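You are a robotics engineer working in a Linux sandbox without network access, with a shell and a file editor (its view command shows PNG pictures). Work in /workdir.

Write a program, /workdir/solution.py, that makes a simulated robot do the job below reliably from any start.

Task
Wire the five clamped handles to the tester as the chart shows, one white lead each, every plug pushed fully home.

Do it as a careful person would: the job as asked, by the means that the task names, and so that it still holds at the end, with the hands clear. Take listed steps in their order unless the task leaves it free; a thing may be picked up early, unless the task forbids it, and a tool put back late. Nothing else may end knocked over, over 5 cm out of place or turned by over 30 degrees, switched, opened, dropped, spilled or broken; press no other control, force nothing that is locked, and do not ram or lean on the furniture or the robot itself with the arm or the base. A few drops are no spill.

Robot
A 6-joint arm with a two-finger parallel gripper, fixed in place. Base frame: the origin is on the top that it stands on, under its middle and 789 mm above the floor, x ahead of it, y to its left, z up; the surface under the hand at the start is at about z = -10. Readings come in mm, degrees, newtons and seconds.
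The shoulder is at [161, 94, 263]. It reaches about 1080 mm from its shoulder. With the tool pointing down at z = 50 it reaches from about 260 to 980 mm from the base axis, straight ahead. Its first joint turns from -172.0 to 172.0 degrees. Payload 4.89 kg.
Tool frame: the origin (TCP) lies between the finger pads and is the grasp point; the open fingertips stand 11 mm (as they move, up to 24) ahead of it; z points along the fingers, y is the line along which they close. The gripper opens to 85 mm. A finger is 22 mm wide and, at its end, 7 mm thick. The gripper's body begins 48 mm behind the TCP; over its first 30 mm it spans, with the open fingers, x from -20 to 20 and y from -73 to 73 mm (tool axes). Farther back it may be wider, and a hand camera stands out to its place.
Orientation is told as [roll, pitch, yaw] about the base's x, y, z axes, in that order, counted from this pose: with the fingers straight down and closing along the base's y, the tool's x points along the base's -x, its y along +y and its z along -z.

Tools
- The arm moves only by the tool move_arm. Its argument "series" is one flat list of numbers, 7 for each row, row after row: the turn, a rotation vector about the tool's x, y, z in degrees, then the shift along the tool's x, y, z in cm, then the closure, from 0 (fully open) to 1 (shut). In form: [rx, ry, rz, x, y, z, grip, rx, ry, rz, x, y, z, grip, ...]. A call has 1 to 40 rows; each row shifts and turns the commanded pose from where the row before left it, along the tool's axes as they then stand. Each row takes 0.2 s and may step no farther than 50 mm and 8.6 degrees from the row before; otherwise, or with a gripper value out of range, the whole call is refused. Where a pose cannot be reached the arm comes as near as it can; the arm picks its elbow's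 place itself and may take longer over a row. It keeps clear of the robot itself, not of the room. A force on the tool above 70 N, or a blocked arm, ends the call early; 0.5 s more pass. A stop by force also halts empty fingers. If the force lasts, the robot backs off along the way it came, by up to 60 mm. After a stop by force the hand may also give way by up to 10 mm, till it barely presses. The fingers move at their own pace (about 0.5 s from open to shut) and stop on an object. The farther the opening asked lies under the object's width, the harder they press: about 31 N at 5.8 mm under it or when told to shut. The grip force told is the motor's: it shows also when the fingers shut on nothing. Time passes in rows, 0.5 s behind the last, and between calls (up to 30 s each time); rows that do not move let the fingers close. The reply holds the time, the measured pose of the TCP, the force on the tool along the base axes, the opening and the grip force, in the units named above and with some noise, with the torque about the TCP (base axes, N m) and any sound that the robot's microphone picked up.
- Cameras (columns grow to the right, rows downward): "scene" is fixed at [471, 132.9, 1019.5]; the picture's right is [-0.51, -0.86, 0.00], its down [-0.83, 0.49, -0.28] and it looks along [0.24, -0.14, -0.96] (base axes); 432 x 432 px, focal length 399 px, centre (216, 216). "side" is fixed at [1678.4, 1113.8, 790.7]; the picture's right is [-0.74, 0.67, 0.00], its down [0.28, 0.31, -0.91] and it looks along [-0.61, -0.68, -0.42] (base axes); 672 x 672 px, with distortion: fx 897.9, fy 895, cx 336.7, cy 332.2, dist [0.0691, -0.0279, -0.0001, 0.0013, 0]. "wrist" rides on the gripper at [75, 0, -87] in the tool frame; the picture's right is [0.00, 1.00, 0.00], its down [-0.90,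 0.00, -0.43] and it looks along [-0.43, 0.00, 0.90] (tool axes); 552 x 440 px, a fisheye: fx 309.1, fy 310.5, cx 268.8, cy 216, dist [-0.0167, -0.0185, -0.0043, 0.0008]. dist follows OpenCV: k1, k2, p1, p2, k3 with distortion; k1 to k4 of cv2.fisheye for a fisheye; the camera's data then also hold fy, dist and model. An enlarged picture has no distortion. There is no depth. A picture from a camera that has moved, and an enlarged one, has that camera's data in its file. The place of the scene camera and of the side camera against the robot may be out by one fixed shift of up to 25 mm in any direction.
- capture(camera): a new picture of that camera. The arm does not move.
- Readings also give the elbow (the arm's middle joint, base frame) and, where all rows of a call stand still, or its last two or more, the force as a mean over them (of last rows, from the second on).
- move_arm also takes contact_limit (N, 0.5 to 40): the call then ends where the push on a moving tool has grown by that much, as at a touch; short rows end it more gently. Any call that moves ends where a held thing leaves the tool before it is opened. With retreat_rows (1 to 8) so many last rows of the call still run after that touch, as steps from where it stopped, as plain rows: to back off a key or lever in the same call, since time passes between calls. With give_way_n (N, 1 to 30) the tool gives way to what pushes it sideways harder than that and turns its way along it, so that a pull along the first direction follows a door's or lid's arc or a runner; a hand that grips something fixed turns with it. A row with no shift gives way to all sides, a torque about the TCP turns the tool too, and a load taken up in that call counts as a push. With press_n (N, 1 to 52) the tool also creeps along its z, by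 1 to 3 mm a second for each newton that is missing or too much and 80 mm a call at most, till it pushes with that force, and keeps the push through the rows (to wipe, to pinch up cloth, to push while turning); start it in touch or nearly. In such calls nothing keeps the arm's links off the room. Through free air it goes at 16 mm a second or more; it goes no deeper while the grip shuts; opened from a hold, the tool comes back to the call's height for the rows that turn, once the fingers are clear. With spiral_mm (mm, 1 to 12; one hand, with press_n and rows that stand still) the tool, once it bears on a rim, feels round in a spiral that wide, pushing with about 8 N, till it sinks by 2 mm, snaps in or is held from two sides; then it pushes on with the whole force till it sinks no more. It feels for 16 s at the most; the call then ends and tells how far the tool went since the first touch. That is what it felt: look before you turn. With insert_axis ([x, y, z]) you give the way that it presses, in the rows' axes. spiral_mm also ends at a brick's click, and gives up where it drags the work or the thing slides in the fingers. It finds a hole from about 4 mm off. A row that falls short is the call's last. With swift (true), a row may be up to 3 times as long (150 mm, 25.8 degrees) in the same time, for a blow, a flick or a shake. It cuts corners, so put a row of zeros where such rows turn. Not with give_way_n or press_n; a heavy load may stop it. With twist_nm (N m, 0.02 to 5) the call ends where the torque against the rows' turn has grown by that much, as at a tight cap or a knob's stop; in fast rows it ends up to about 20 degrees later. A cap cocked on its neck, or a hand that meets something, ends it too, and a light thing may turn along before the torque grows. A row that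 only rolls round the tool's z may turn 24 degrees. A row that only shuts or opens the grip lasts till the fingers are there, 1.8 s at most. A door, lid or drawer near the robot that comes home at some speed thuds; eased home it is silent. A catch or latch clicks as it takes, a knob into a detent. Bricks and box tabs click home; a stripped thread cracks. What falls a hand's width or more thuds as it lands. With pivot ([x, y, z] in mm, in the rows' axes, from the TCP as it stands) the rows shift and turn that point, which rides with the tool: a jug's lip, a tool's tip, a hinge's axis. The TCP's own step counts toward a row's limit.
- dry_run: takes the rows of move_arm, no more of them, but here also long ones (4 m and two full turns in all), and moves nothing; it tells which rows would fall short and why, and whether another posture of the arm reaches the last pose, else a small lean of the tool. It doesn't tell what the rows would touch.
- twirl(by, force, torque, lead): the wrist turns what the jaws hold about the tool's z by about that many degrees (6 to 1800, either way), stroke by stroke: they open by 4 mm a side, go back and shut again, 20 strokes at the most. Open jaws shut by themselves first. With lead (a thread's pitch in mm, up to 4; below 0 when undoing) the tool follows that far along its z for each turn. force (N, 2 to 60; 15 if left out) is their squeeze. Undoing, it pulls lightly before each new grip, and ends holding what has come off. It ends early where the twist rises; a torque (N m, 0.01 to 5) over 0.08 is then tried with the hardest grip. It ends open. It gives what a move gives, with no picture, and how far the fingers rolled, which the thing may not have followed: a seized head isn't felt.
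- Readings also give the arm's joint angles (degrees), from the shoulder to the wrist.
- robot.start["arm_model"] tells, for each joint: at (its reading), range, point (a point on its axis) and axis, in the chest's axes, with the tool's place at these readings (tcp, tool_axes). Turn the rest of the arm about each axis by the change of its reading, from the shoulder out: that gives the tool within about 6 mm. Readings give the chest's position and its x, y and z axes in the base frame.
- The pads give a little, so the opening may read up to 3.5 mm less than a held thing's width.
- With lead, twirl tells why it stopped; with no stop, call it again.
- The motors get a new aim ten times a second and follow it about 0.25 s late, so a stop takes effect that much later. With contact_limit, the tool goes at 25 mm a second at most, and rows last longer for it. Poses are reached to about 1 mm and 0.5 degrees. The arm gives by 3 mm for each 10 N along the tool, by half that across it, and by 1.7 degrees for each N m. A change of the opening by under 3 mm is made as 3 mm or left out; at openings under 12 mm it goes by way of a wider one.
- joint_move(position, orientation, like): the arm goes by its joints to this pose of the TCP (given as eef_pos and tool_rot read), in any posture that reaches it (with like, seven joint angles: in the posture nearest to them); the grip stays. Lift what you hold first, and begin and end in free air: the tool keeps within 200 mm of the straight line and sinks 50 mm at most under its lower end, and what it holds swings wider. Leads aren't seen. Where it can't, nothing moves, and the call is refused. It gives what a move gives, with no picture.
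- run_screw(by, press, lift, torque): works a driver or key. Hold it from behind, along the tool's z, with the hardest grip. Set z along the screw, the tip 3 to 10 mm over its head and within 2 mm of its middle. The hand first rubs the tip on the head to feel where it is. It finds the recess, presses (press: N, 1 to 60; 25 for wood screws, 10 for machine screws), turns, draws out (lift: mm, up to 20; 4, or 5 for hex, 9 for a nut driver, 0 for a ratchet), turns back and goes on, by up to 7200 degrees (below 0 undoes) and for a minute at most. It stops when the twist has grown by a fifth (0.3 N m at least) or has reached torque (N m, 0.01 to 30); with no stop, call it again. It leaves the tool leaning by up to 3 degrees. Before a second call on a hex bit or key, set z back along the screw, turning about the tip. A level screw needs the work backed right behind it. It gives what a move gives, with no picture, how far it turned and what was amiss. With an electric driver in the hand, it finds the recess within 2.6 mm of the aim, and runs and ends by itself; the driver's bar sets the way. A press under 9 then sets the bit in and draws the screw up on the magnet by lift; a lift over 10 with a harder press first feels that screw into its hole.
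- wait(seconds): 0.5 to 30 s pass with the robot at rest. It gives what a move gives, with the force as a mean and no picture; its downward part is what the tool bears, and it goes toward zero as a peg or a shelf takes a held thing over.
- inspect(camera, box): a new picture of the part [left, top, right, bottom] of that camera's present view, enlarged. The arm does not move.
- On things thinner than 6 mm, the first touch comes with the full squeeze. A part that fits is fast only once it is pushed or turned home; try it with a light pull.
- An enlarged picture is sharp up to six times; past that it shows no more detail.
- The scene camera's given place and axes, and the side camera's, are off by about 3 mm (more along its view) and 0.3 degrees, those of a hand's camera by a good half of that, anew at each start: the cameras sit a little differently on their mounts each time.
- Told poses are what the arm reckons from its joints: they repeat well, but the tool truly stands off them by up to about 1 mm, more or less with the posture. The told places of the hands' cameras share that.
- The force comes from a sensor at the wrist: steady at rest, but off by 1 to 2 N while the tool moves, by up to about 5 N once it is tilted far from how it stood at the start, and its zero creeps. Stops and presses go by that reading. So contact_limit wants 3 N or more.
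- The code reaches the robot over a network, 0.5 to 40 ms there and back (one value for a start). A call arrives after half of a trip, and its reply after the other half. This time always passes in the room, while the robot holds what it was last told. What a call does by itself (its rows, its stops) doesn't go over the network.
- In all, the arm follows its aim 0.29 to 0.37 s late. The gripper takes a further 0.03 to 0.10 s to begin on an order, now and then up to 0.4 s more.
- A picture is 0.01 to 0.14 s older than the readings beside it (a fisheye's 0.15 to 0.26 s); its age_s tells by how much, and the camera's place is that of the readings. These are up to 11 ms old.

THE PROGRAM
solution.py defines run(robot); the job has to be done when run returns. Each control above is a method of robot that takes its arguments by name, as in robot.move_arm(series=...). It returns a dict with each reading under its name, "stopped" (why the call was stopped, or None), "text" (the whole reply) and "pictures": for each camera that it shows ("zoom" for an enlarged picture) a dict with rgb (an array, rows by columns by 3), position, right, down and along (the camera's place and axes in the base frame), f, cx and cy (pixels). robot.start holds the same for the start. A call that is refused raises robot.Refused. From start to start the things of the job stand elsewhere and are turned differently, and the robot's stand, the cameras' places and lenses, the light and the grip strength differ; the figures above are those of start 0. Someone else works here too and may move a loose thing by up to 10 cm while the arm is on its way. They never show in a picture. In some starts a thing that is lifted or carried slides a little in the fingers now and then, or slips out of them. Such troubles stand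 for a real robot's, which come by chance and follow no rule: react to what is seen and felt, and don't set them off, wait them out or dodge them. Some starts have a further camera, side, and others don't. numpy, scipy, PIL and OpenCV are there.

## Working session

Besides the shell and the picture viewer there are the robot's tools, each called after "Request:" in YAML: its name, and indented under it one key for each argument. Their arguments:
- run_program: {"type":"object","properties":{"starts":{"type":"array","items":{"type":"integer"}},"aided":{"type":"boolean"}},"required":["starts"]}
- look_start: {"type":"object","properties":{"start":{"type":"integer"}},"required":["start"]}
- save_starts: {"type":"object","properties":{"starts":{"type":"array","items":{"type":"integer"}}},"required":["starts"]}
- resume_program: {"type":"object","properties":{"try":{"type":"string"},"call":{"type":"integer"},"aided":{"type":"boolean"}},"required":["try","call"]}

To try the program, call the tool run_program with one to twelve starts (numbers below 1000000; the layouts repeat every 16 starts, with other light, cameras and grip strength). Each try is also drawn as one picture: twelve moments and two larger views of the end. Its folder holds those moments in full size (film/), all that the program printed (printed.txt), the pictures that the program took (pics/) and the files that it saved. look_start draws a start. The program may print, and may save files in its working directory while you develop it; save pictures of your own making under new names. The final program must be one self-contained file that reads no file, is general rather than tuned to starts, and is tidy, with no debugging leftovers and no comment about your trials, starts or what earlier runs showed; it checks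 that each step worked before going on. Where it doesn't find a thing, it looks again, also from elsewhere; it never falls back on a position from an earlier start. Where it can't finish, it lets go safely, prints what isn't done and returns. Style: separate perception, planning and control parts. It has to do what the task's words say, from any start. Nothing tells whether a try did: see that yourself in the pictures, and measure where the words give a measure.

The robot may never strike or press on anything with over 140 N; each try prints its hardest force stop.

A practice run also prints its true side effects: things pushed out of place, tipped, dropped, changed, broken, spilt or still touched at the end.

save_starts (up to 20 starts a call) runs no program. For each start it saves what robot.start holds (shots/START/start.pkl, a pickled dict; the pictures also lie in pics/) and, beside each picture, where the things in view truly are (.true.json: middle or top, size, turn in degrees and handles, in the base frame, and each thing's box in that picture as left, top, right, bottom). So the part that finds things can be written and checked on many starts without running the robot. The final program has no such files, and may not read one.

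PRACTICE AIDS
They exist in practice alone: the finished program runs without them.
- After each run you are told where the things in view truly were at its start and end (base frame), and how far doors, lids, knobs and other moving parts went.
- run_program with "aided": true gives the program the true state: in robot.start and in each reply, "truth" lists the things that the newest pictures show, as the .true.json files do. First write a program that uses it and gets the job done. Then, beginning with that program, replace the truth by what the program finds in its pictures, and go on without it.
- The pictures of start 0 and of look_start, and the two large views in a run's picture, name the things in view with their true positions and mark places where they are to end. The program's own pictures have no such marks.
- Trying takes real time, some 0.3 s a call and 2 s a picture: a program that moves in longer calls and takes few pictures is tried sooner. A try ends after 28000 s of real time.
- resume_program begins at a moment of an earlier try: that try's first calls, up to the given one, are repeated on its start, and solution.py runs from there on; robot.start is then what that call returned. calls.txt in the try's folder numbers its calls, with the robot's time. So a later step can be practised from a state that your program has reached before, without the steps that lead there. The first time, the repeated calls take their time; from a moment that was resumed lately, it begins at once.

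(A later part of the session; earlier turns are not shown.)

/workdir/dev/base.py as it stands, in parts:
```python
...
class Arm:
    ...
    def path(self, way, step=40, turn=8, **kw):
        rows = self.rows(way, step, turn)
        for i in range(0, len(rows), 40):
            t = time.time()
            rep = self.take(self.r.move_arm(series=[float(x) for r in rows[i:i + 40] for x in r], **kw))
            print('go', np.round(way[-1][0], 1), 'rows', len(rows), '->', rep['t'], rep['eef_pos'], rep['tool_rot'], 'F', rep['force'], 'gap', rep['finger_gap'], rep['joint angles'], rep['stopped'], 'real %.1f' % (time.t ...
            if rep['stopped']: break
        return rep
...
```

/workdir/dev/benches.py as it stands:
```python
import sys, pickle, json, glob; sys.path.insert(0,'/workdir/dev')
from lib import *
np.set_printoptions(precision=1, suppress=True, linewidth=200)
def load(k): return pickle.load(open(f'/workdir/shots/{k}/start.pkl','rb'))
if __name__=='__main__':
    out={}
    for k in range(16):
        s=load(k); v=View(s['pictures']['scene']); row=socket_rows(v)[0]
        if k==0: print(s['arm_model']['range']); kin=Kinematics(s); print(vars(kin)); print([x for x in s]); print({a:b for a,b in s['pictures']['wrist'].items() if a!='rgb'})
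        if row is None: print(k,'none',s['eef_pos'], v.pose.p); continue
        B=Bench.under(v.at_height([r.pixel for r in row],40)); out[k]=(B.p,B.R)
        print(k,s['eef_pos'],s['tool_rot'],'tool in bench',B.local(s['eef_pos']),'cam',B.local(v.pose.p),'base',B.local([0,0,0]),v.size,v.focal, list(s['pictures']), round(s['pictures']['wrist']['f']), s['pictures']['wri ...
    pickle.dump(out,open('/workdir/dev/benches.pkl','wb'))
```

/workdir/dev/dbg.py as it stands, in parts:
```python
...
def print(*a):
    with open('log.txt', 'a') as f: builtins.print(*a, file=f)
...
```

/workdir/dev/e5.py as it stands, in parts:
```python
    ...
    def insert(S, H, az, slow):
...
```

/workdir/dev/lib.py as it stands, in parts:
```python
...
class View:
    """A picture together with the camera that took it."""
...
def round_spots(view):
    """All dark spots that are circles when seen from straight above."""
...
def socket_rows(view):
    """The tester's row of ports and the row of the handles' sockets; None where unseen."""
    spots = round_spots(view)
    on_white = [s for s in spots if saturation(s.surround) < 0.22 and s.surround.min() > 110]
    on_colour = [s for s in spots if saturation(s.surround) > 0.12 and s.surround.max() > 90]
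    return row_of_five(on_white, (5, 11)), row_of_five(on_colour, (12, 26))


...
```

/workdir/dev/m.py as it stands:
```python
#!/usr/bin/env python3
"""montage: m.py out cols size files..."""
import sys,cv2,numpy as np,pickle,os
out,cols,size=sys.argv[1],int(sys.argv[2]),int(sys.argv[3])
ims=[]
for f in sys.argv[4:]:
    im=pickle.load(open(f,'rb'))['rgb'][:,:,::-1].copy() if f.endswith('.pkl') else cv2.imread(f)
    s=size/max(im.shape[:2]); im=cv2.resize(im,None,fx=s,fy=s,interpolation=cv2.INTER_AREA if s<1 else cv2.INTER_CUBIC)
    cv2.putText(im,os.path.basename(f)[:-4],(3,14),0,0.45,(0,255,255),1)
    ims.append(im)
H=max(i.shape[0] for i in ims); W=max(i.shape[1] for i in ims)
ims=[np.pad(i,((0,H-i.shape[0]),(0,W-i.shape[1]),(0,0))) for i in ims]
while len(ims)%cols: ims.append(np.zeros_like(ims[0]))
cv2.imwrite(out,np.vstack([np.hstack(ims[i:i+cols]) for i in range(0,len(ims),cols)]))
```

Request:
run_program:
  starts: [16,17,18,19,20,21,22,23,24,25,26,27]
  aided: true

```text
start 16: the program ran to its end; ended at 33 s after 20 calls; force stops 0; side effects: none; picture: runs/009_start16/film.png
truly, at the start (base frame, mm): white lead middle [1054.0, 20.0, -7.0]; white plug middle [1013.0, 133.0, -3.0], turned -155.0 degrees; white plug middle [1017.0, 99.0, -3.0], turned -171.0 degrees; white lead middle [1015.0, -43.0, -7.0]; white plug middle [1001.0, 70.0, -3.0], turned -167.0 degrees; white plug middle [921.0, 8.0, -3.0], turned -112.0 degrees; white lead middle [918.0, 2.0, -5.0]; white plug middle [908.0, 120.0, -3.0], turned -152.0 degrees; white plug middle [836.0, 71.0, -3.0], turned -168.0 degrees; white lead middle [442.0, -88.0, -7.0]; white plug middle [468.0, 5.0, -3.0], turned -150.0 degrees; white plug middle [409.0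, 10.0, -3.0], turned -174.0 degrees; white lead middle [340.0, 11.0, -6.0]; white plug middle [452.0, 51.0, -3.0], turned 121.0 degrees; white plug middle [395.0, 85.0, -3.0], turned 139.0 degrees
truly, at the end (base frame, mm): white lead middle [1054.0, 20.0, -7.0]; white plug middle [1013.0, 133.0, -3.0], turned -155.0 degrees; white plug middle [1017.0, 99.0, -3.0], turned -171.0 degrees; white lead middle [1015.0, -43.0, -7.0]; white plug middle [1001.0, 70.0, -3.0], turned -167.0 degrees; white plug middle [921.0, 8.0, -3.0], turned -112.0 degrees; white lead middle [918.0, 2.0, -5.0]; white plug middle [908.0, 120.0, -3.0], turned -152.0 degrees; white plug middle [836.0, 71.0, -3.0], turned -168.0 degrees; white lead middle [442.0, -88.0, -7.0]; white plug middle [468.0, 5.0, -3.0], turned -150.0 degrees; white plug middle [409.0, 10.0, -3.0], turned -174.0 degrees; white lead middle [340.0, 11.0, -6.0]; white plug middle [452.0, 51.0, -3.0], turned 121.0 degrees; white plug middle [395.0, 85.0, -3.0], turned 139.0 degrees

start 17: the program crashed; ended at 13 s after 9 calls; force stops 0; side effects: none; picture: runs/009_start17/film.png
truly, at the start (base frame, mm): white lead middle [682.0, -788.0, -3.0]; white plug middle [772.0, -756.0, 0.0], turned 140.0 degrees; white plug middle [761.0, -702.0, 0.0], turned 142.0 degrees; white lead middle [632.0, -686.0, -2.0]; white plug middle [741.0, -641.0, 0.0], turned 98.0 degrees; white plug middle [693.0, -613.0, 0.0], turned 125.0 degrees; white lead middle [568.0, -685.0, -1.0]; white plug middle [622.0, -632.0, 0.0], turned 117.0 degrees; white plug middle [657.0, -610.0, 1.0], turned 110.0 degrees; white lead middle [234.0, -373.0, -3.0]; white plug middle [320.0, -318.0, 0.0], turned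 106.0 degrees; white plug middle [287.0, -303.0, 0.0], turned 147.0 degrees; white lead middle [107.0, -369.0, -4.0]; white plug middle [182.0, -323.0, 0.0], turned 146.0 degrees; white plug middle [174.0, -266.0, 0.0], turned 117.0 degrees
truly, at the end (base frame, mm): white lead middle [682.0, -788.0, -3.0]; white plug middle [772.0, -756.0, 0.0], turned 140.0 degrees; white plug middle [761.0, -702.0, 0.0], turned 142.0 degrees; white lead middle [632.0, -686.0, -2.0]; white plug middle [741.0, -641.0, 0.0], turned 98.0 degrees; white plug middle [693.0, -613.0, 0.0], turned 125.0 degrees; white lead middle [568.0, -685.0, -1.0]; white plug middle [622.0, -632.0, 0.0], turned 117.0 degrees; white plug middle [657.0, -610.0, 1.0], turned 110.0 degrees; white lead middle [234.0, -373.0, -3.0]; white plug middle [320.0, -318.0, 0.0], turned 106.0 degrees; white plug middle [287.0, -303.0, 0.0], turned 147.0 degrees; white lead middle [107.0, -369.0, -4.0]; white plug middle [182.0, -323.0, 0.0], turned 146.0 degrees; white plug middle [174.0, -266.0, 0.0], turned 117.0 degrees
Traceback (most recent call last):
  File "solution.py", line 665, in run
    ports, handles, cols, corr = survey_sockets(views, B); B = Bench.under(ports); W = Workspace(kin, B); print(B, B.local(ports), B.local(handles), cols)
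    ^^^^^^^^^^^^^^^^^^^^^^^^^^
TypeError: cannot unpack non-iterable NoneType object

start 18: the program ran to its end; ended at 21 s after 20 calls; force stops 0; side effects: none; picture: runs/009_start18/film.png
truly, at the start (base frame, mm): white lead middle [1007.0, -96.0, 4.0]; white plug middle [1017.0, -10.0, 6.0], turned -149.0 degrees; white plug middle [1039.0, 10.0, 3.0], turned 157.0 degrees; white lead middle [979.0, -72.0, -1.0]; white plug middle [970.0, 56.0, 3.0], turned 159.0 degrees; white plug middle [980.0, -16.0, 3.0], turned 137.0 degrees; white lead middle [890.0, -41.0, 0.0]; white plug middle [892.0, 70.0, 3.0], turned -179.0 degrees; white plug middle [859.0, 43.0, 3.0], turned 145.0 degrees; white lead middle [443.0, -66.0, 16.0]; white plug middle [487.0, 19.0, 3.0], turned -172.0 degrees; white plug middle [369.0, -17.0, 3.0], turned -153.0 degrees; white lead middle [411.0, 44.0, -1.0]; white plug middle [406.0, 134.0, 3.0], turned -162.0 degrees; white plug middle [348.0, 151.0, 3.0], turned -146.0 degrees
truly, at the end (base frame, mm): white lead middle [1007.0, -96.0, 4.0]; white plug middle [1017.0, -10.0, 6.0], turned -149.0 degrees; white plug middle [1039.0, 10.0, 3.0], turned 157.0 degrees; white lead middle [979.0, -72.0, -1.0]; white plug middle [970.0, 56.0, 3.0], turned 159.0 degrees; white plug middle [980.0, -16.0, 3.0], turned 137.0 degrees; white lead middle [890.0, -41.0, 0.0]; white plug middle [892.0, 70.0, 3.0], turned -179.0 degrees; white plug middle [859.0, 43.0, 3.0], turned 145.0 degrees; white lead middle [443.0, -66.0, 16.0]; white plug middle [487.0, 19.0, 3.0], turned -172.0 degrees; white plug middle [369.0, -17.0, 3.0], turned -153.0 degrees; white lead middle [411.0, 44.0, -1.0]; white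 plug middle [406.0, 134.0, 3.0], turned -162.0 degrees; white plug middle [348.0, 151.0, 3.0], turned -146.0 degrees

start 19: the program ran to its end; ended at 32 s after 20 calls; force stops 0; side effects: none; picture: runs/009_start19/film.png
truly, at the start (base frame, mm): white lead middle [694.0, -779.0, -1.0]; white plug middle [782.0, -725.0, 2.0], turned 103.0 degrees; white plug middle [759.0, -697.0, 2.0], turned 145.0 degrees; white lead middle [647.0, -723.0, -1.0]; white plug middle [698.0, -639.0, 2.0], turned 155.0 degrees; white plug middle [692.0, -620.0, 2.0], turned 148.0 degrees; white lead middle [650.0, -568.0, 2.0]; white plug middle [739.0, -514.0, 5.0], turned 83.0 degrees; white plug middle [691.0, -513.0, 2.0], turned 66.0 degrees; white lead middle [265.0, -416.0, 2.0]; white plug middle [338.0, -324.0, 2.0], turned 177.0 degrees; white plug middle [268.0, -315.0, 2.0], turned 171.0 degrees; white lead middle [271.0, -274.0, -1.0]; white plug middle [308.0, -185.0, 2.0], turned 180.0 degrees; white plug middle [298.0, -163.0, 2.0], turned 164.0 degrees
truly, at the end (base frame, mm): white lead middle [694.0, -779.0, -1.0]; white plug middle [782.0, -725.0, 2.0], turned 103.0 degrees; white plug middle [759.0, -697.0, 2.0], turned 145.0 degrees; white lead middle [647.0, -723.0, -1.0]; white plug middle [698.0, -639.0, 2.0], turned 155.0 degrees; white plug middle [692.0, -620.0, 2.0], turned 148.0 degrees; white lead middle [650.0, -568.0, 2.0]; white plug middle [739.0, -514.0, 5.0], turned 83.0 degrees; white plug middle [691.0, -513.0, 2.0], turned 66.0 degrees; white lead middle [265.0, -416.0, 2.0]; white plug middle [338.0, -324.0, 2.0], turned 177.0 degrees; white plug middle [268.0, -315.0, 2.0], turned 171.0 degrees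; white lead middle [271.0, -274.0, -1.0]; white plug middle [308.0, -185.0, 2.0], turned 180.0 degrees; white plug middle [298.0, -163.0, 2.0], turned 164.0 degrees

start 20: the program ran to its end; ended at 32 s after 20 calls; force stops 0; side effects: none; picture: runs/009_start20/film.png
truly, at the start (base frame, mm): white lead middle [1044.0, -82.0, 3.0]; white plug middle [1075.0, 23.0, 6.0], turned 172.0 degrees; white plug middle [1036.0, 24.0, 6.0], turned 174.0 degrees; white lead middle [1002.0, -67.0, 3.0]; white plug middle [994.0, 40.0, 6.0], turned -170.0 degrees; white plug middle [956.0, 30.0, 6.0], turned -164.0 degrees; white lead middle [853.0, -45.0, 2.0]; white plug middle [868.0, 41.0, 6.0], turned 152.0 degrees; white plug middle [867.0, 62.0, 6.0], turned 134.0 degrees; white lead middle [416.0, -65.0, 2.0]; white plug middle [457.0, -5.0, 6.0], turned -134.0 degrees; white plug middle [407.0, 59.0, 6.0], turned -173.0 degrees; white lead middle [351.0, -205.0, 2.0]; white plug middle [431.0, -145.0, 6.0], turned 107.0 degrees; white plug middle [331.0, -85.0, 6.0], turned -180.0 degrees; finished handle number eleven minus button middle [228.0, -397.0, 35.0], slid to -0.0 (shut 0.0, open 1.0)
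truly, at the end (base frame, mm): white lead middle [1044.0, -82.0, 3.0]; white plug middle [1075.0, 23.0, 6.0], turned 172.0 degrees; white plug middle [1036.0, 24.0, 6.0], turned 174.0 degrees; white lead middle [1002.0, -67.0, 3.0]; white plug middle [994.0, 40.0, 6.0], turned -170.0 degrees; white plug middle [956.0, 30.0, 6.0], turned -164.0 degrees; white lead middle [853.0, -45.0, 2.0]; white plug middle [868.0, 41.0, 6.0], turned 152.0 degrees; white plug middle [867.0, 62.0, 6.0], turned 134.0 degrees; white lead middle [416.0, -65.0, 2.0]; white plug middle [457.0, -5.0, 6.0], turned -134.0 degrees; white plug middle [407.0, 59.0, 6.0], turned -173.0 degrees; white lead middle [351.0, -205.0, 2.0]; white plug middle [431.0, -145.0, 6.0], turned 107.0 degrees; white plug middle [331.0, -85.0, 6.0], turned -180.0 degrees
truly, parts that move: finished handle number eleven minus button slides from 0 (shut) to 1 (open) mm: -0 at the start, -0 to -0 on the way, -0 at the end

start 21: the program ran to its end; ended at 32 s after 20 calls; force stops 0; side effects: none; picture: runs/009_start21/film.png
truly, at the start (base frame, mm): white lead middle [1059.0, -142.0, -7.0]; white plug middle [1076.0, -38.0, -3.0], turned 163.0 degrees; white plug middle [1045.0, -37.0, -3.0], turned -173.0 degrees; white lead middle [971.0, -193.0, -7.0]; white plug middle [1012.0, -133.0, -3.0], turned 169.0 degrees; white plug middle [981.0, -74.0, -3.0], turned -167.0 degrees; white lead middle [866.0, -15.0, -5.0]; white plug middle [805.0, 55.0, -3.0], turned -155.0 degrees; white plug middle [786.0, 50.0, -3.0], turned -174.0 degrees; white lead middle [428.0, -134.0, -6.0]; white plug middle [447.0, -43.0, -3.0], turned -168.0 degrees; white plug middle [489.0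, -54.0, -3.0], turned 150.0 degrees; white lead middle [319.0, -159.0, -7.0]; white plug middle [375.0, -86.0, -3.0], turned 148.0 degrees; white plug middle [318.0, -36.0, -3.0], turned 145.0 degrees
truly, at the end (base frame, mm): white lead middle [1059.0, -142.0, -7.0]; white plug middle [1076.0, -38.0, -3.0], turned 163.0 degrees; white plug middle [1045.0, -37.0, -3.0], turned -173.0 degrees; white lead middle [971.0, -193.0, -7.0]; white plug middle [1012.0, -133.0, -3.0], turned 169.0 degrees; white plug middle [981.0, -74.0, -3.0], turned -167.0 degrees; white lead middle [866.0, -15.0, -5.0]; white plug middle [805.0, 55.0, -3.0], turned -155.0 degrees; white plug middle [786.0, 50.0, -3.0], turned -174.0 degrees; white lead middle [428.0, -134.0, -6.0]; white plug middle [447.0, -43.0, -3.0], turned -168.0 degrees; white plug middle [489.0, -54.0, -3.0], turned 150.0 degrees; white lead middle [319.0, -159.0, -7.0]; white plug middle [375.0, -86.0, -3.0], turned 148.0 degrees; white plug middle [318.0, -36.0, -3.0], turned 145.0 degrees

start 22: the program ran to its end; ended at 32 s after 20 calls; force stops 0; side effects: none; picture: runs/009_start22/film.png
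truly, at the start (base frame, mm): white lead middle [675.0, -760.0, -7.0]; white plug middle [771.0, -736.0, -3.0], turned 144.0 degrees; white plug middle [734.0, -649.0, -3.0], turned 117.0 degrees; white lead middle [565.0, -801.0, -7.0]; white plug middle [606.0, -754.0, -3.0], turned 171.0 degrees; white plug middle [610.0, -714.0, -3.0], turned 149.0 degrees; white lead middle [585.0, -586.0, -6.0]; white plug middle [682.0, -547.0, -3.0], turned 96.0 degrees; white plug middle [656.0, -520.0, -3.0], turned 94.0 degrees; white lead middle [188.0, -388.0, -7.0]; white plug middle [279.0, -371.0, -3.0], turned 143.0 degrees; white plug middle [276.0, -302.0, -3.0], turned 117.0 degrees; white lead middle [144.0, -204.0, -7.0]; white plug middle [223.0, -266.0, -3.0], turned 107.0 degrees; white plug middle [267.0, -158.0, -3.0], turned 88.0 degrees; finished handle number eleven minus button middle [-127.0, -393.0, 21.0], slid to -0.0 (shut 0.0, open 1.0)
truly, at the end (base frame, mm): white lead middle [675.0, -760.0, -7.0]; white plug middle [771.0, -736.0, -3.0], turned 144.0 degrees; white plug middle [734.0, -649.0, -3.0], turned 117.0 degrees; white lead middle [565.0, -801.0, -7.0]; white plug middle [606.0, -754.0, -3.0], turned 171.0 degrees; white plug middle [610.0, -714.0, -3.0], turned 149.0 degrees; white lead middle [585.0, -586.0, -6.0]; white plug middle [682.0, -547.0, -3.0], turned 96.0 degrees; white plug middle [656.0, -520.0, -3.0], turned 94.0 degrees; white lead middle [188.0, -388.0, -7.0]; white plug middle [279.0, -371.0, -3.0], turned 143.0 degrees; white plug middle [276.0, -302.0, -3.0], turned 117.0 degrees; white lead middle [144.0, -204.0, -7.0]; white plug middle [223.0, -266.0, -3.0], turned 107.0 degrees; white plug middle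 [267.0, -158.0, -3.0], turned 88.0 degrees
truly, parts that move: finished handle number eleven minus button slides from 0 (shut) to 1 (open) mm: -0 at the start, -0 to -0 on the way, -0 at the end

start 23: the program ran to its end; ended at 21 s after 20 calls; force stops 0; side effects: none; picture: runs/009_start23/film.png
truly, at the start (base frame, mm): white lead middle [1059.0, -10.0, -6.0]; white plug middle [1062.0, 92.0, -3.0], turned -152.0 degrees; white plug middle [1041.0, 78.0, -4.0], turned -161.0 degrees; white lead middle [970.0, 78.0, -7.0]; white plug middle [1031.0, 176.0, -4.0], turned 169.0 degrees; white plug middle [981.0, 178.0, -4.0], turned 156.0 degrees; white lead middle [941.0, 104.0, -4.0]; white plug middle [888.0, 200.0, -4.0], turned -127.0 degrees; white plug middle [835.0, 147.0, -4.0], turned -127.0 degrees; white lead middle [373.0, -9.0, -7.0]; white plug middle [450.0, 68.0, -4.0], turned 145.0 degrees; white plug middle [417.0, 90.0, -4.0], turned 145.0 degrees; white lead middle [443.0, 89.0, -1.0]; white plug middle [401.0, 191.0, -4.0], turned 162.0 degrees; white plug middle [383.0, 139.0, -4.0], turned -108.0 degrees
truly, at the end (base frame, mm): white lead middle [1059.0, -10.0, -6.0]; white plug middle [1062.0, 92.0, -3.0], turned -152.0 degrees; white plug middle [1041.0, 78.0, -4.0], turned -161.0 degrees; white lead middle [970.0, 78.0, -7.0]; white plug middle [1031.0, 176.0, -4.0], turned 169.0 degrees; white plug middle [981.0, 178.0, -4.0], turned 156.0 degrees; white lead middle [941.0, 104.0, -4.0]; white plug middle [888.0, 200.0, -4.0], turned -127.0 degrees; white plug middle [835.0, 147.0, -4.0], turned -127.0 degrees; white lead middle [373.0, -9.0, -7.0]; white plug middle [450.0, 68.0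, -4.0], turned 145.0 degrees; white plug middle [417.0, 90.0, -4.0], turned 145.0 degrees; white lead middle [443.0, 89.0, -1.0]; white plug middle [401.0, 191.0, -4.0], turned 162.0 degrees; white plug middle [383.0, 139.0, -4.0], turned -108.0 degrees

start 24: the program crashed; ended at 14 s after 9 calls; force stops 0; side effects: none; picture: runs/009_start24/film.png
truly, at the start (base frame, mm): white lead middle [660.0, -800.0, -5.0]; white plug middle [755.0, -749.0, -2.0], turned 129.0 degrees; white plug middle [730.0, -718.0, -2.0], turned 129.0 degrees; white lead middle [562.0, -809.0, -5.0]; white plug middle [657.0, -715.0, -2.0], turned 122.0 degrees; white plug middle [599.0, -778.0, -2.0], turned 131.0 degrees; white lead middle [528.0, -683.0, -5.0]; white plug middle [606.0, -590.0, -2.0], turned 123.0 degrees; white plug middle [578.0, -660.0, -2.0], turned -168.0 degrees; white lead middle [253.0, -375.0, -6.0]; white plug middle [355.0, -302.0, -2.0], turned 145.0 degrees; white plug middle [295.0, -296.0, -2.0], turned 135.0 degrees; white lead middle [156.0, -232.0, -5.0]; white plug middle [274.0, -239.0, -2.0], turned 113.0 degrees; white plug middle [225.0, -142.0, -2.0], turned 89.0 degrees
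truly, at the end (base frame, mm): white lead middle [660.0, -800.0, -5.0]; white plug middle [755.0, -749.0, -2.0], turned 129.0 degrees; white plug middle [730.0, -718.0, -2.0], turned 129.0 degrees; white lead middle [562.0, -809.0, -5.0]; white plug middle [657.0, -715.0, -2.0], turned 122.0 degrees; white plug middle [599.0, -778.0, -2.0], turned 131.0 degrees; white lead middle [528.0, -683.0, -5.0]; white plug middle [606.0, -590.0, -2.0], turned 123.0 degrees; white plug middle [578.0, -660.0, -2.0], turned -168.0 degrees; white lead middle [253.0, -375.0, -6.0]; white plug middle [355.0, -302.0, -2.0], turned 145.0 degrees; white plug middle [295.0, -296.0, -2.0], turned 135.0 degrees; white lead middle [156.0, -232.0, -5.0]; white plug middle [274.0, -239.0, -2.0], turned 113.0 degrees; white plug middle [225.0, -142.0, -2.0], turned 89.0 degrees
Traceback (most recent call last):
  File "solution.py", line 665, in run
    ports, handles, cols, corr = survey_sockets(views, B); B = Bench.under(ports); W = Workspace(kin, B); print(B, B.local(ports), B.local(handles), cols)
    ^^^^^^^^^^^^^^^^^^^^^^^^^^
TypeError: cannot unpack non-iterable NoneType object

start 25: the program ran to its end; ended at 20 s after 20 calls; force stops 0; side effects: none; picture: runs/009_start25/film.png
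truly, at the start (base frame, mm): white lead middle [1039.0, 53.0, -2.0]; white plug middle [1063.0, 165.0, 2.0], turned 170.0 degrees; white plug middle [1007.0, 152.0, 2.0], turned -170.0 degrees; white lead middle [940.0, 6.0, -2.0]; white plug middle [991.0, 101.0, 2.0], turned 162.0 degrees; white plug middle [953.0, 113.0, 2.0], turned 162.0 degrees; white lead middle [924.0, 79.0, -1.0]; white plug middle [904.0, 185.0, 2.0], turned -159.0 degrees; white plug middle [867.0, 171.0, 2.0], turned -159.0 degrees; white lead middle [458.0, -23.0, -1.0]; white plug middle [462.0, 71.0, 2.0], turned -158.0 degrees; white plug middle [437.0, 90.0, 2.0], turned 178.0 degrees; white lead middle [419.0, 31.0, -2.0]; white plug middle [391.0, 135.0, 2.0], turned -154.0 degrees; white plug middle [355.0, 118.0, 2.0], turned -154.0 degrees
truly, at the end (base frame, mm): white lead middle [1039.0, 53.0, -2.0]; white plug middle [1063.0, 165.0, 2.0], turned 170.0 degrees; white plug middle [1007.0, 152.0, 2.0], turned -170.0 degrees; white lead middle [940.0, 6.0, -2.0]; white plug middle [991.0, 101.0, 2.0], turned 162.0 degrees; white plug middle [953.0, 113.0, 2.0], turned 162.0 degrees; white lead middle [924.0, 79.0, -1.0]; white plug middle [904.0, 185.0, 2.0], turned -159.0 degrees; white plug middle [867.0, 171.0, 2.0], turned -159.0 degrees; white lead middle [458.0, -23.0, -1.0]; white plug middle [462.0, 71.0, 2.0], turned -158.0 degrees; white plug middle [437.0, 90.0, 2.0], turned 178.0 degrees; white lead middle [419.0, 31.0, -2.0]; white plug middle [391.0, 135.0, 2.0], turned -154.0 degrees; white plug middle [355.0, 118.0, 2.0], turned -154.0 degrees

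start 26: the program ran to its end; ended at 23 s after 20 calls; force stops 0; side effects: none; picture: runs/009_start26/film.png
truly, at the start (base frame, mm): white lead middle [933.0, -138.0, -1.0]; white plug middle [943.0, -27.0, 3.0], turned -171.0 degrees; white plug middle [907.0, -47.0, 3.0], turned 171.0 degrees; white lead middle [996.0, -73.0, -1.0]; white plug middle [1029.0, 24.0, 3.0], turned 144.0 degrees; white plug middle [979.0, 35.0, 3.0], turned 171.0 degrees; white lead middle [844.0, -67.0, -1.0]; white plug middle [880.0, 37.0, 3.0], turned 176.0 degrees; white plug middle [761.0, 27.0, 3.0], turned -158.0 degrees; white lead middle [467.0, -52.0, 1.0]; white plug middle [439.0, 31.0, 3.0], turned -118.0 degrees; white plug middle [462.0, 38.0, 3.0], turned -141.0 degrees; white lead middle [244.0, -75.0, -1.0]; white plug middle [342.0, -28.0, 3.0], turned 125.0 degrees; white plug middle [318.0, 3.0, 3.0], turned 133.0 degrees
truly, at the end (base frame, mm): white lead middle [933.0, -138.0, -1.0]; white plug middle [943.0, -27.0, 3.0], turned -171.0 degrees; white plug middle [907.0, -47.0, 3.0], turned 171.0 degrees; white lead middle [996.0, -73.0, -1.0]; white plug middle [1029.0, 24.0, 3.0], turned 144.0 degrees; white plug middle [979.0, 35.0, 3.0], turned 171.0 degrees; white lead middle [844.0, -67.0, -1.0]; white plug middle [880.0, 37.0, 3.0], turned 176.0 degrees; white plug middle [761.0, 27.0, 3.0], turned -158.0 degrees; white lead middle [467.0, -52.0, 1.0]; white plug middle [439.0, 31.0, 3.0], turned -118.0 degrees; white plug middle [462.0, 38.0, 3.0], turned -141.0 degrees; white lead middle [244.0, -75.0, -1.0]; white plug middle [342.0, -28.0, 3.0], turned 125.0 degrees; white plug middle [318.0, 3.0, 3.0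], turned 133.0 degrees

start 27: the program ran to its end; ended at 32 s after 20 calls; force stops 0; side effects: none; picture: runs/009_start27/film.png
truly, at the start (base frame, mm): white lead middle [758.0, -653.0, -4.0]; white plug middle [860.0, -640.0, -1.0], turned 116.0 degrees; white plug middle [835.0, -556.0, -1.0], turned 127.0 degrees; white lead middle [679.0, -627.0, -4.0]; white plug middle [740.0, -601.0, -1.0], turned 139.0 degrees; white plug middle [776.0, -531.0, -1.0], turned 127.0 degrees; white lead middle [632.0, -605.0, -3.0]; white plug middle [687.0, -556.0, -1.0], turned 142.0 degrees; white plug middle [727.0, -516.0, -1.0], turned 122.0 degrees; white lead middle [315.0, -286.0, -4.0]; white plug middle [361.0, -180.0, -1.0], turned 143.0 degrees; white plug middle [394.0, -237.0, -1.0], turned 151.0 degrees; white lead middle [184.0, -349.0, -4.0]; white plug middle [276.0, -274.0, -1.0], turned 139.0 degrees; white plug middle [212.0, -251.0, -1.0], turned 162.0 degrees
truly, at the end (base frame, mm): white lead middle [758.0, -653.0, -4.0]; white plug middle [860.0, -640.0, -1.0], turned 116.0 degrees; white plug middle [835.0, -556.0, -1.0], turned 127.0 degrees; white lead middle [679.0, -627.0, -4.0]; white plug middle [740.0, -601.0, -1.0], turned 139.0 degrees; white plug middle [776.0, -531.0, -1.0], turned 127.0 degrees; white lead middle [632.0, -605.0, -3.0]; white plug middle [687.0, -556.0, -1.0], turned 142.0 degrees; white plug middle [727.0, -516.0, -1.0], turned 122.0 degrees; white lead middle [315.0, -286.0, -4.0]; white plug middle [361.0, -180.0, -1.0], turned 143.0 degrees; white plug middle [394.0, -237.0, -1.0], turned 151.0 degrees; white lead middle [184.0, -349.0, -4.0]; white plug middle [276.0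, -274.0, -1.0], turned 139.0 degrees; white plug middle [212.0, -251.0, -1.0], turned 162.0 degrees
```

```bash
cd /workdir; ls -d runs/009*; for d in runs/009*; do stat -c '%y' $d/start.pkl $d/log.txt | cut -c12-19 | tr '\n' ' '; tail -1 $d/log.txt | cut -c1-40; done
```

```text
runs/009_start16
runs/009_start17
runs/009_start18
runs/009_start19
runs/009_start20
runs/009_start21
runs/009_start22
runs/009_start23
runs/009_start24
runs/009_start25
runs/009_start26
runs/009_start27
03:00:15 03:00:43   #18 t33.0 r27 n7  [396.8, 108.1, 313.9
03:00:34 03:00:43   #8 t13.2 r9 n9  [334.9, -564.3, 384.4]
03:00:03 03:00:24   #18 t21.3 r21 n7  [422.1, 159.0, 318.7
03:00:22 03:00:48   #18 t31.9 r26 n8  [299.7, -194.2, 336.
03:00:03 03:00:30   #18 t32.4 r26 n7  [401.2, 85.8, 322.9]
03:00:40 03:01:04   #18 t31.4 r24 n7  [420.8, 73.1, 315.0]
03:00:02 03:00:28   #18 t32.2 r26 n8  [280.0, -200.9, 331.
03:00:23 03:00:43   #18 t21.1 r20 n7  [400.0, 191.4, 313.9
03:00:42 03:00:51   #8 t13.6 r10 n9  [297.2, -592.6, 384.0
03:00:38 03:00:56   #18 t20.1 r18 n7  [407.0, 201.3, 319.5
03:00:02 03:00:24   #18 t22.7 r21 n7  [395.5, 77.0, 319.2]
03:00:19 03:00:44   #18 t31.5 r25 n8  [298.7, -173.7, 334.
```

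```bash
cd /workdir; dev/m.py v/a.png 4 400 runs/009_start{17,24}/s*_rig.pkl; cat > /tmp/t3.py <<'EOF'
import sys,time; sys.path.insert(0,'/workdir/dev')
from benches import *
for k in range(16,28):
    out=[]
    for f in sorted(glob.glob(f'/workdir/runs/009_start{k}/s*_rig.pkl')):
        v=View(pickle.load(open(f,'rb'))); r=socket_rows(v); out.append([x is not None for x in r])
        if k in (17,24) and None in r:
            print([(s.pixel.round().tolist(),round(s.radius,2),s.surround.tolist()) for s in round_spots(v)])
    print(k,out)
EOF
python3 /tmp/t3.py | sed 's/np.float64//g'| cut -c1-900; grep -A12 "^Bench" runs/009_start2[05]/log.txt | cut -d- -f2- | cut -c1-150
```

```text
16 [[True, True], [True, True], [True, False], [True, True]]
[([423.0, 187.0], (1.3), [189.0, 185.0, 71.5]), ([389.0, 392.0], (0.72), [64.0, 69.5, 78.0]), ([323.0, 392.0], (0.7), [69.0, 76.0, 85.0]), ([337.0, 187.0], (1.28), [186.0, 123.0, 77.0]), ([256.0, 392.0], (0.67), [79.0, 86.0, 95.5]), ([189.0, 391.0], (0.68), [75.0, 82.0, 92.0]), ([123.0, 391.0], (0.68), [76.0, 83.0, 92.5]), ([389.0, 392.0], (2.45), [166.0, 176.0, 180.5]), ([322.0, 392.0], (2.47), [169.0, 179.0, 183.0]), ([256.0, 392.0], (2.46), [170.5, 181.0, 185.0]), ([190.0, 392.0], (2.47), [169.5, 180.0, 184.0]), ([123.0, 392.0], (2.44), [170.5, 180.0, 184.5]), ([252.0, 187.0], (1.22), [112.5, 171.0, 176.5])]
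17 [[True, True], [True, False], [True, True], [True, True]]
18 [[True, False], [True, True], [True, True], [True, True]]
19 [[True, True], [True, True], [True, True], [True, True]]
20 [[True, True], [True, False], [True, True], [True, True]]
21 [[True, True], [True, True], [True, False], [True, True]]
22 [[True, True], [True, True], [True, True], [True, True]]
23 [[True, False], [True, True], [True, True], [True, True]]
[([327.0, 370.0], (0.53), [112.5, 111.0, 104.0]), ([329.0, 309.0], (0.54), [111.0, 109.0, 101.0]), ([322.0, 483.0], (0.53), [115.0, 112.0, 105.0]), ([324.0, 429.0], (0.5), [117.0, 115.0, 107.5]), ([331.0, 242.0], (0.58), [105.0, 103.0, 96.5]), ([325.0, 428.0], (2.05), [236.0, 229.5, 205.0]), ([327.0, 370.0], (2.08), [235.0, 229.5, 204.0]), ([329.0, 308.0], (2.08), [233.5, 228.0, 204.5]), ([331.0, 243.0], (2.09), [233.0, 229.0, 204.0]), ([199.0, 213.0], (0.99), [254.0, 230.5, 96.0]), ([323.0, 483.0], (2.05), [248.5, 242.5, 214.5]), ([204.0, 397.0], (0.94), [122.0, 202.0, 177.0]), ([202.0, 309.0], (0.96), [249.5, 169.0, 108.0]), ([207.0, 477.0], (0.92), [250.0, 179.0, 200.5])]
[([391.0, 414.0], (0.61), [121.5, 119.5, 111.0]), ([391.0, 414.0], (2.41), [240.0, 234.5, 208.5]), ([324.0, 414.0], (1.33), [118.0, 114.0, 101.0]), ([257.0, 414.0], (1.38), [140.0, 136.5, 121.0]), ([190.0, 414.0], (2.17), [241.0, 235.0, 208.0]), ([123.0, 414.0], (2.14), [251.0, 244.0, 216.0]), ([426.0, 213.0], (1.24), [254.0, 228.0, 92.5]), ([324.0, 414.0], (2.45), [237.0, 231.0, 206.0]), ([340.0, 213.0], (1.22), [250.0, 162.0, 97.0]), ([257.0, 414.0], (2.47), [239.0, 233.0, 207.5]), ([190.0, 414.0], (2.49), [241.0, 235.0, 208.0]), ([123.0, 414.0], (2.46), [251.0, 244.5, 217.0]), ([-35760011838814.0, 2.1803733182655136e+17], (530980315930.54), [0.0, 0.0, 0.0]), ([253.0, 213.0], (1.18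), [168.5, 223.5, 197.5])]
24 [[True, False], [True, False], [True, True], [True, True]]
25 [[True, False], [True, True], [True, True], [True, True]]
26 [[True, False], [True, True], [True, True], [True, True]]
27 [[True, False], [True, True], [True, True], [True, True]]
47.12,  -0.05]), R=array([[ 1.  , -0.03,  0.  ],
       [ 0.03,  1.  ,  0.  ],
       [ 0.  ,  0.  ,  1.  ]])) [[ 120.61    0.01   50.29]
 [  60.33   -0.01   50.15]
 [   0.03    0.     50.01]
 [ -60.3    -0.01   49.86]
 [-120.66    0.01   49.69]] [[ 120.53 -102.85  182.43]
 [  60.28 -102.89  182.25]
 [  -0.02 -102.92  181.98]
 [ -60.38 -102.94  181.76]
 [-120.77 -102.97  181.56]] [[123.   60.5 149.5]
 [245.5 121.  161.5]
 [ 65.  158.  163. ]
-
4.31]), R=array([[ 1.  , -0.03,  0.  ],
       [ 0.03,  1.  ,  0.  ],
       [-0.  ,  0.  ,  1.  ]])) [[ 119.81   -0.01   49.82]
 [  59.87    0.     49.95]
 [  -0.03    0.     50.04]
 [ -59.9     0.     50.06]
 [-119.76   -0.01   50.14]] [[ 119.78 -101.85  181.26]
 [  59.83 -101.84  181.28]
 [  -0.09 -101.85  181.34]
 [ -59.95 -101.84  181.36]
 [-119.8  -101.8   181.42]] [[139.   87.  188. ]
 [234.  161.  213. ]
 [ 74.  186.  187.5]
```

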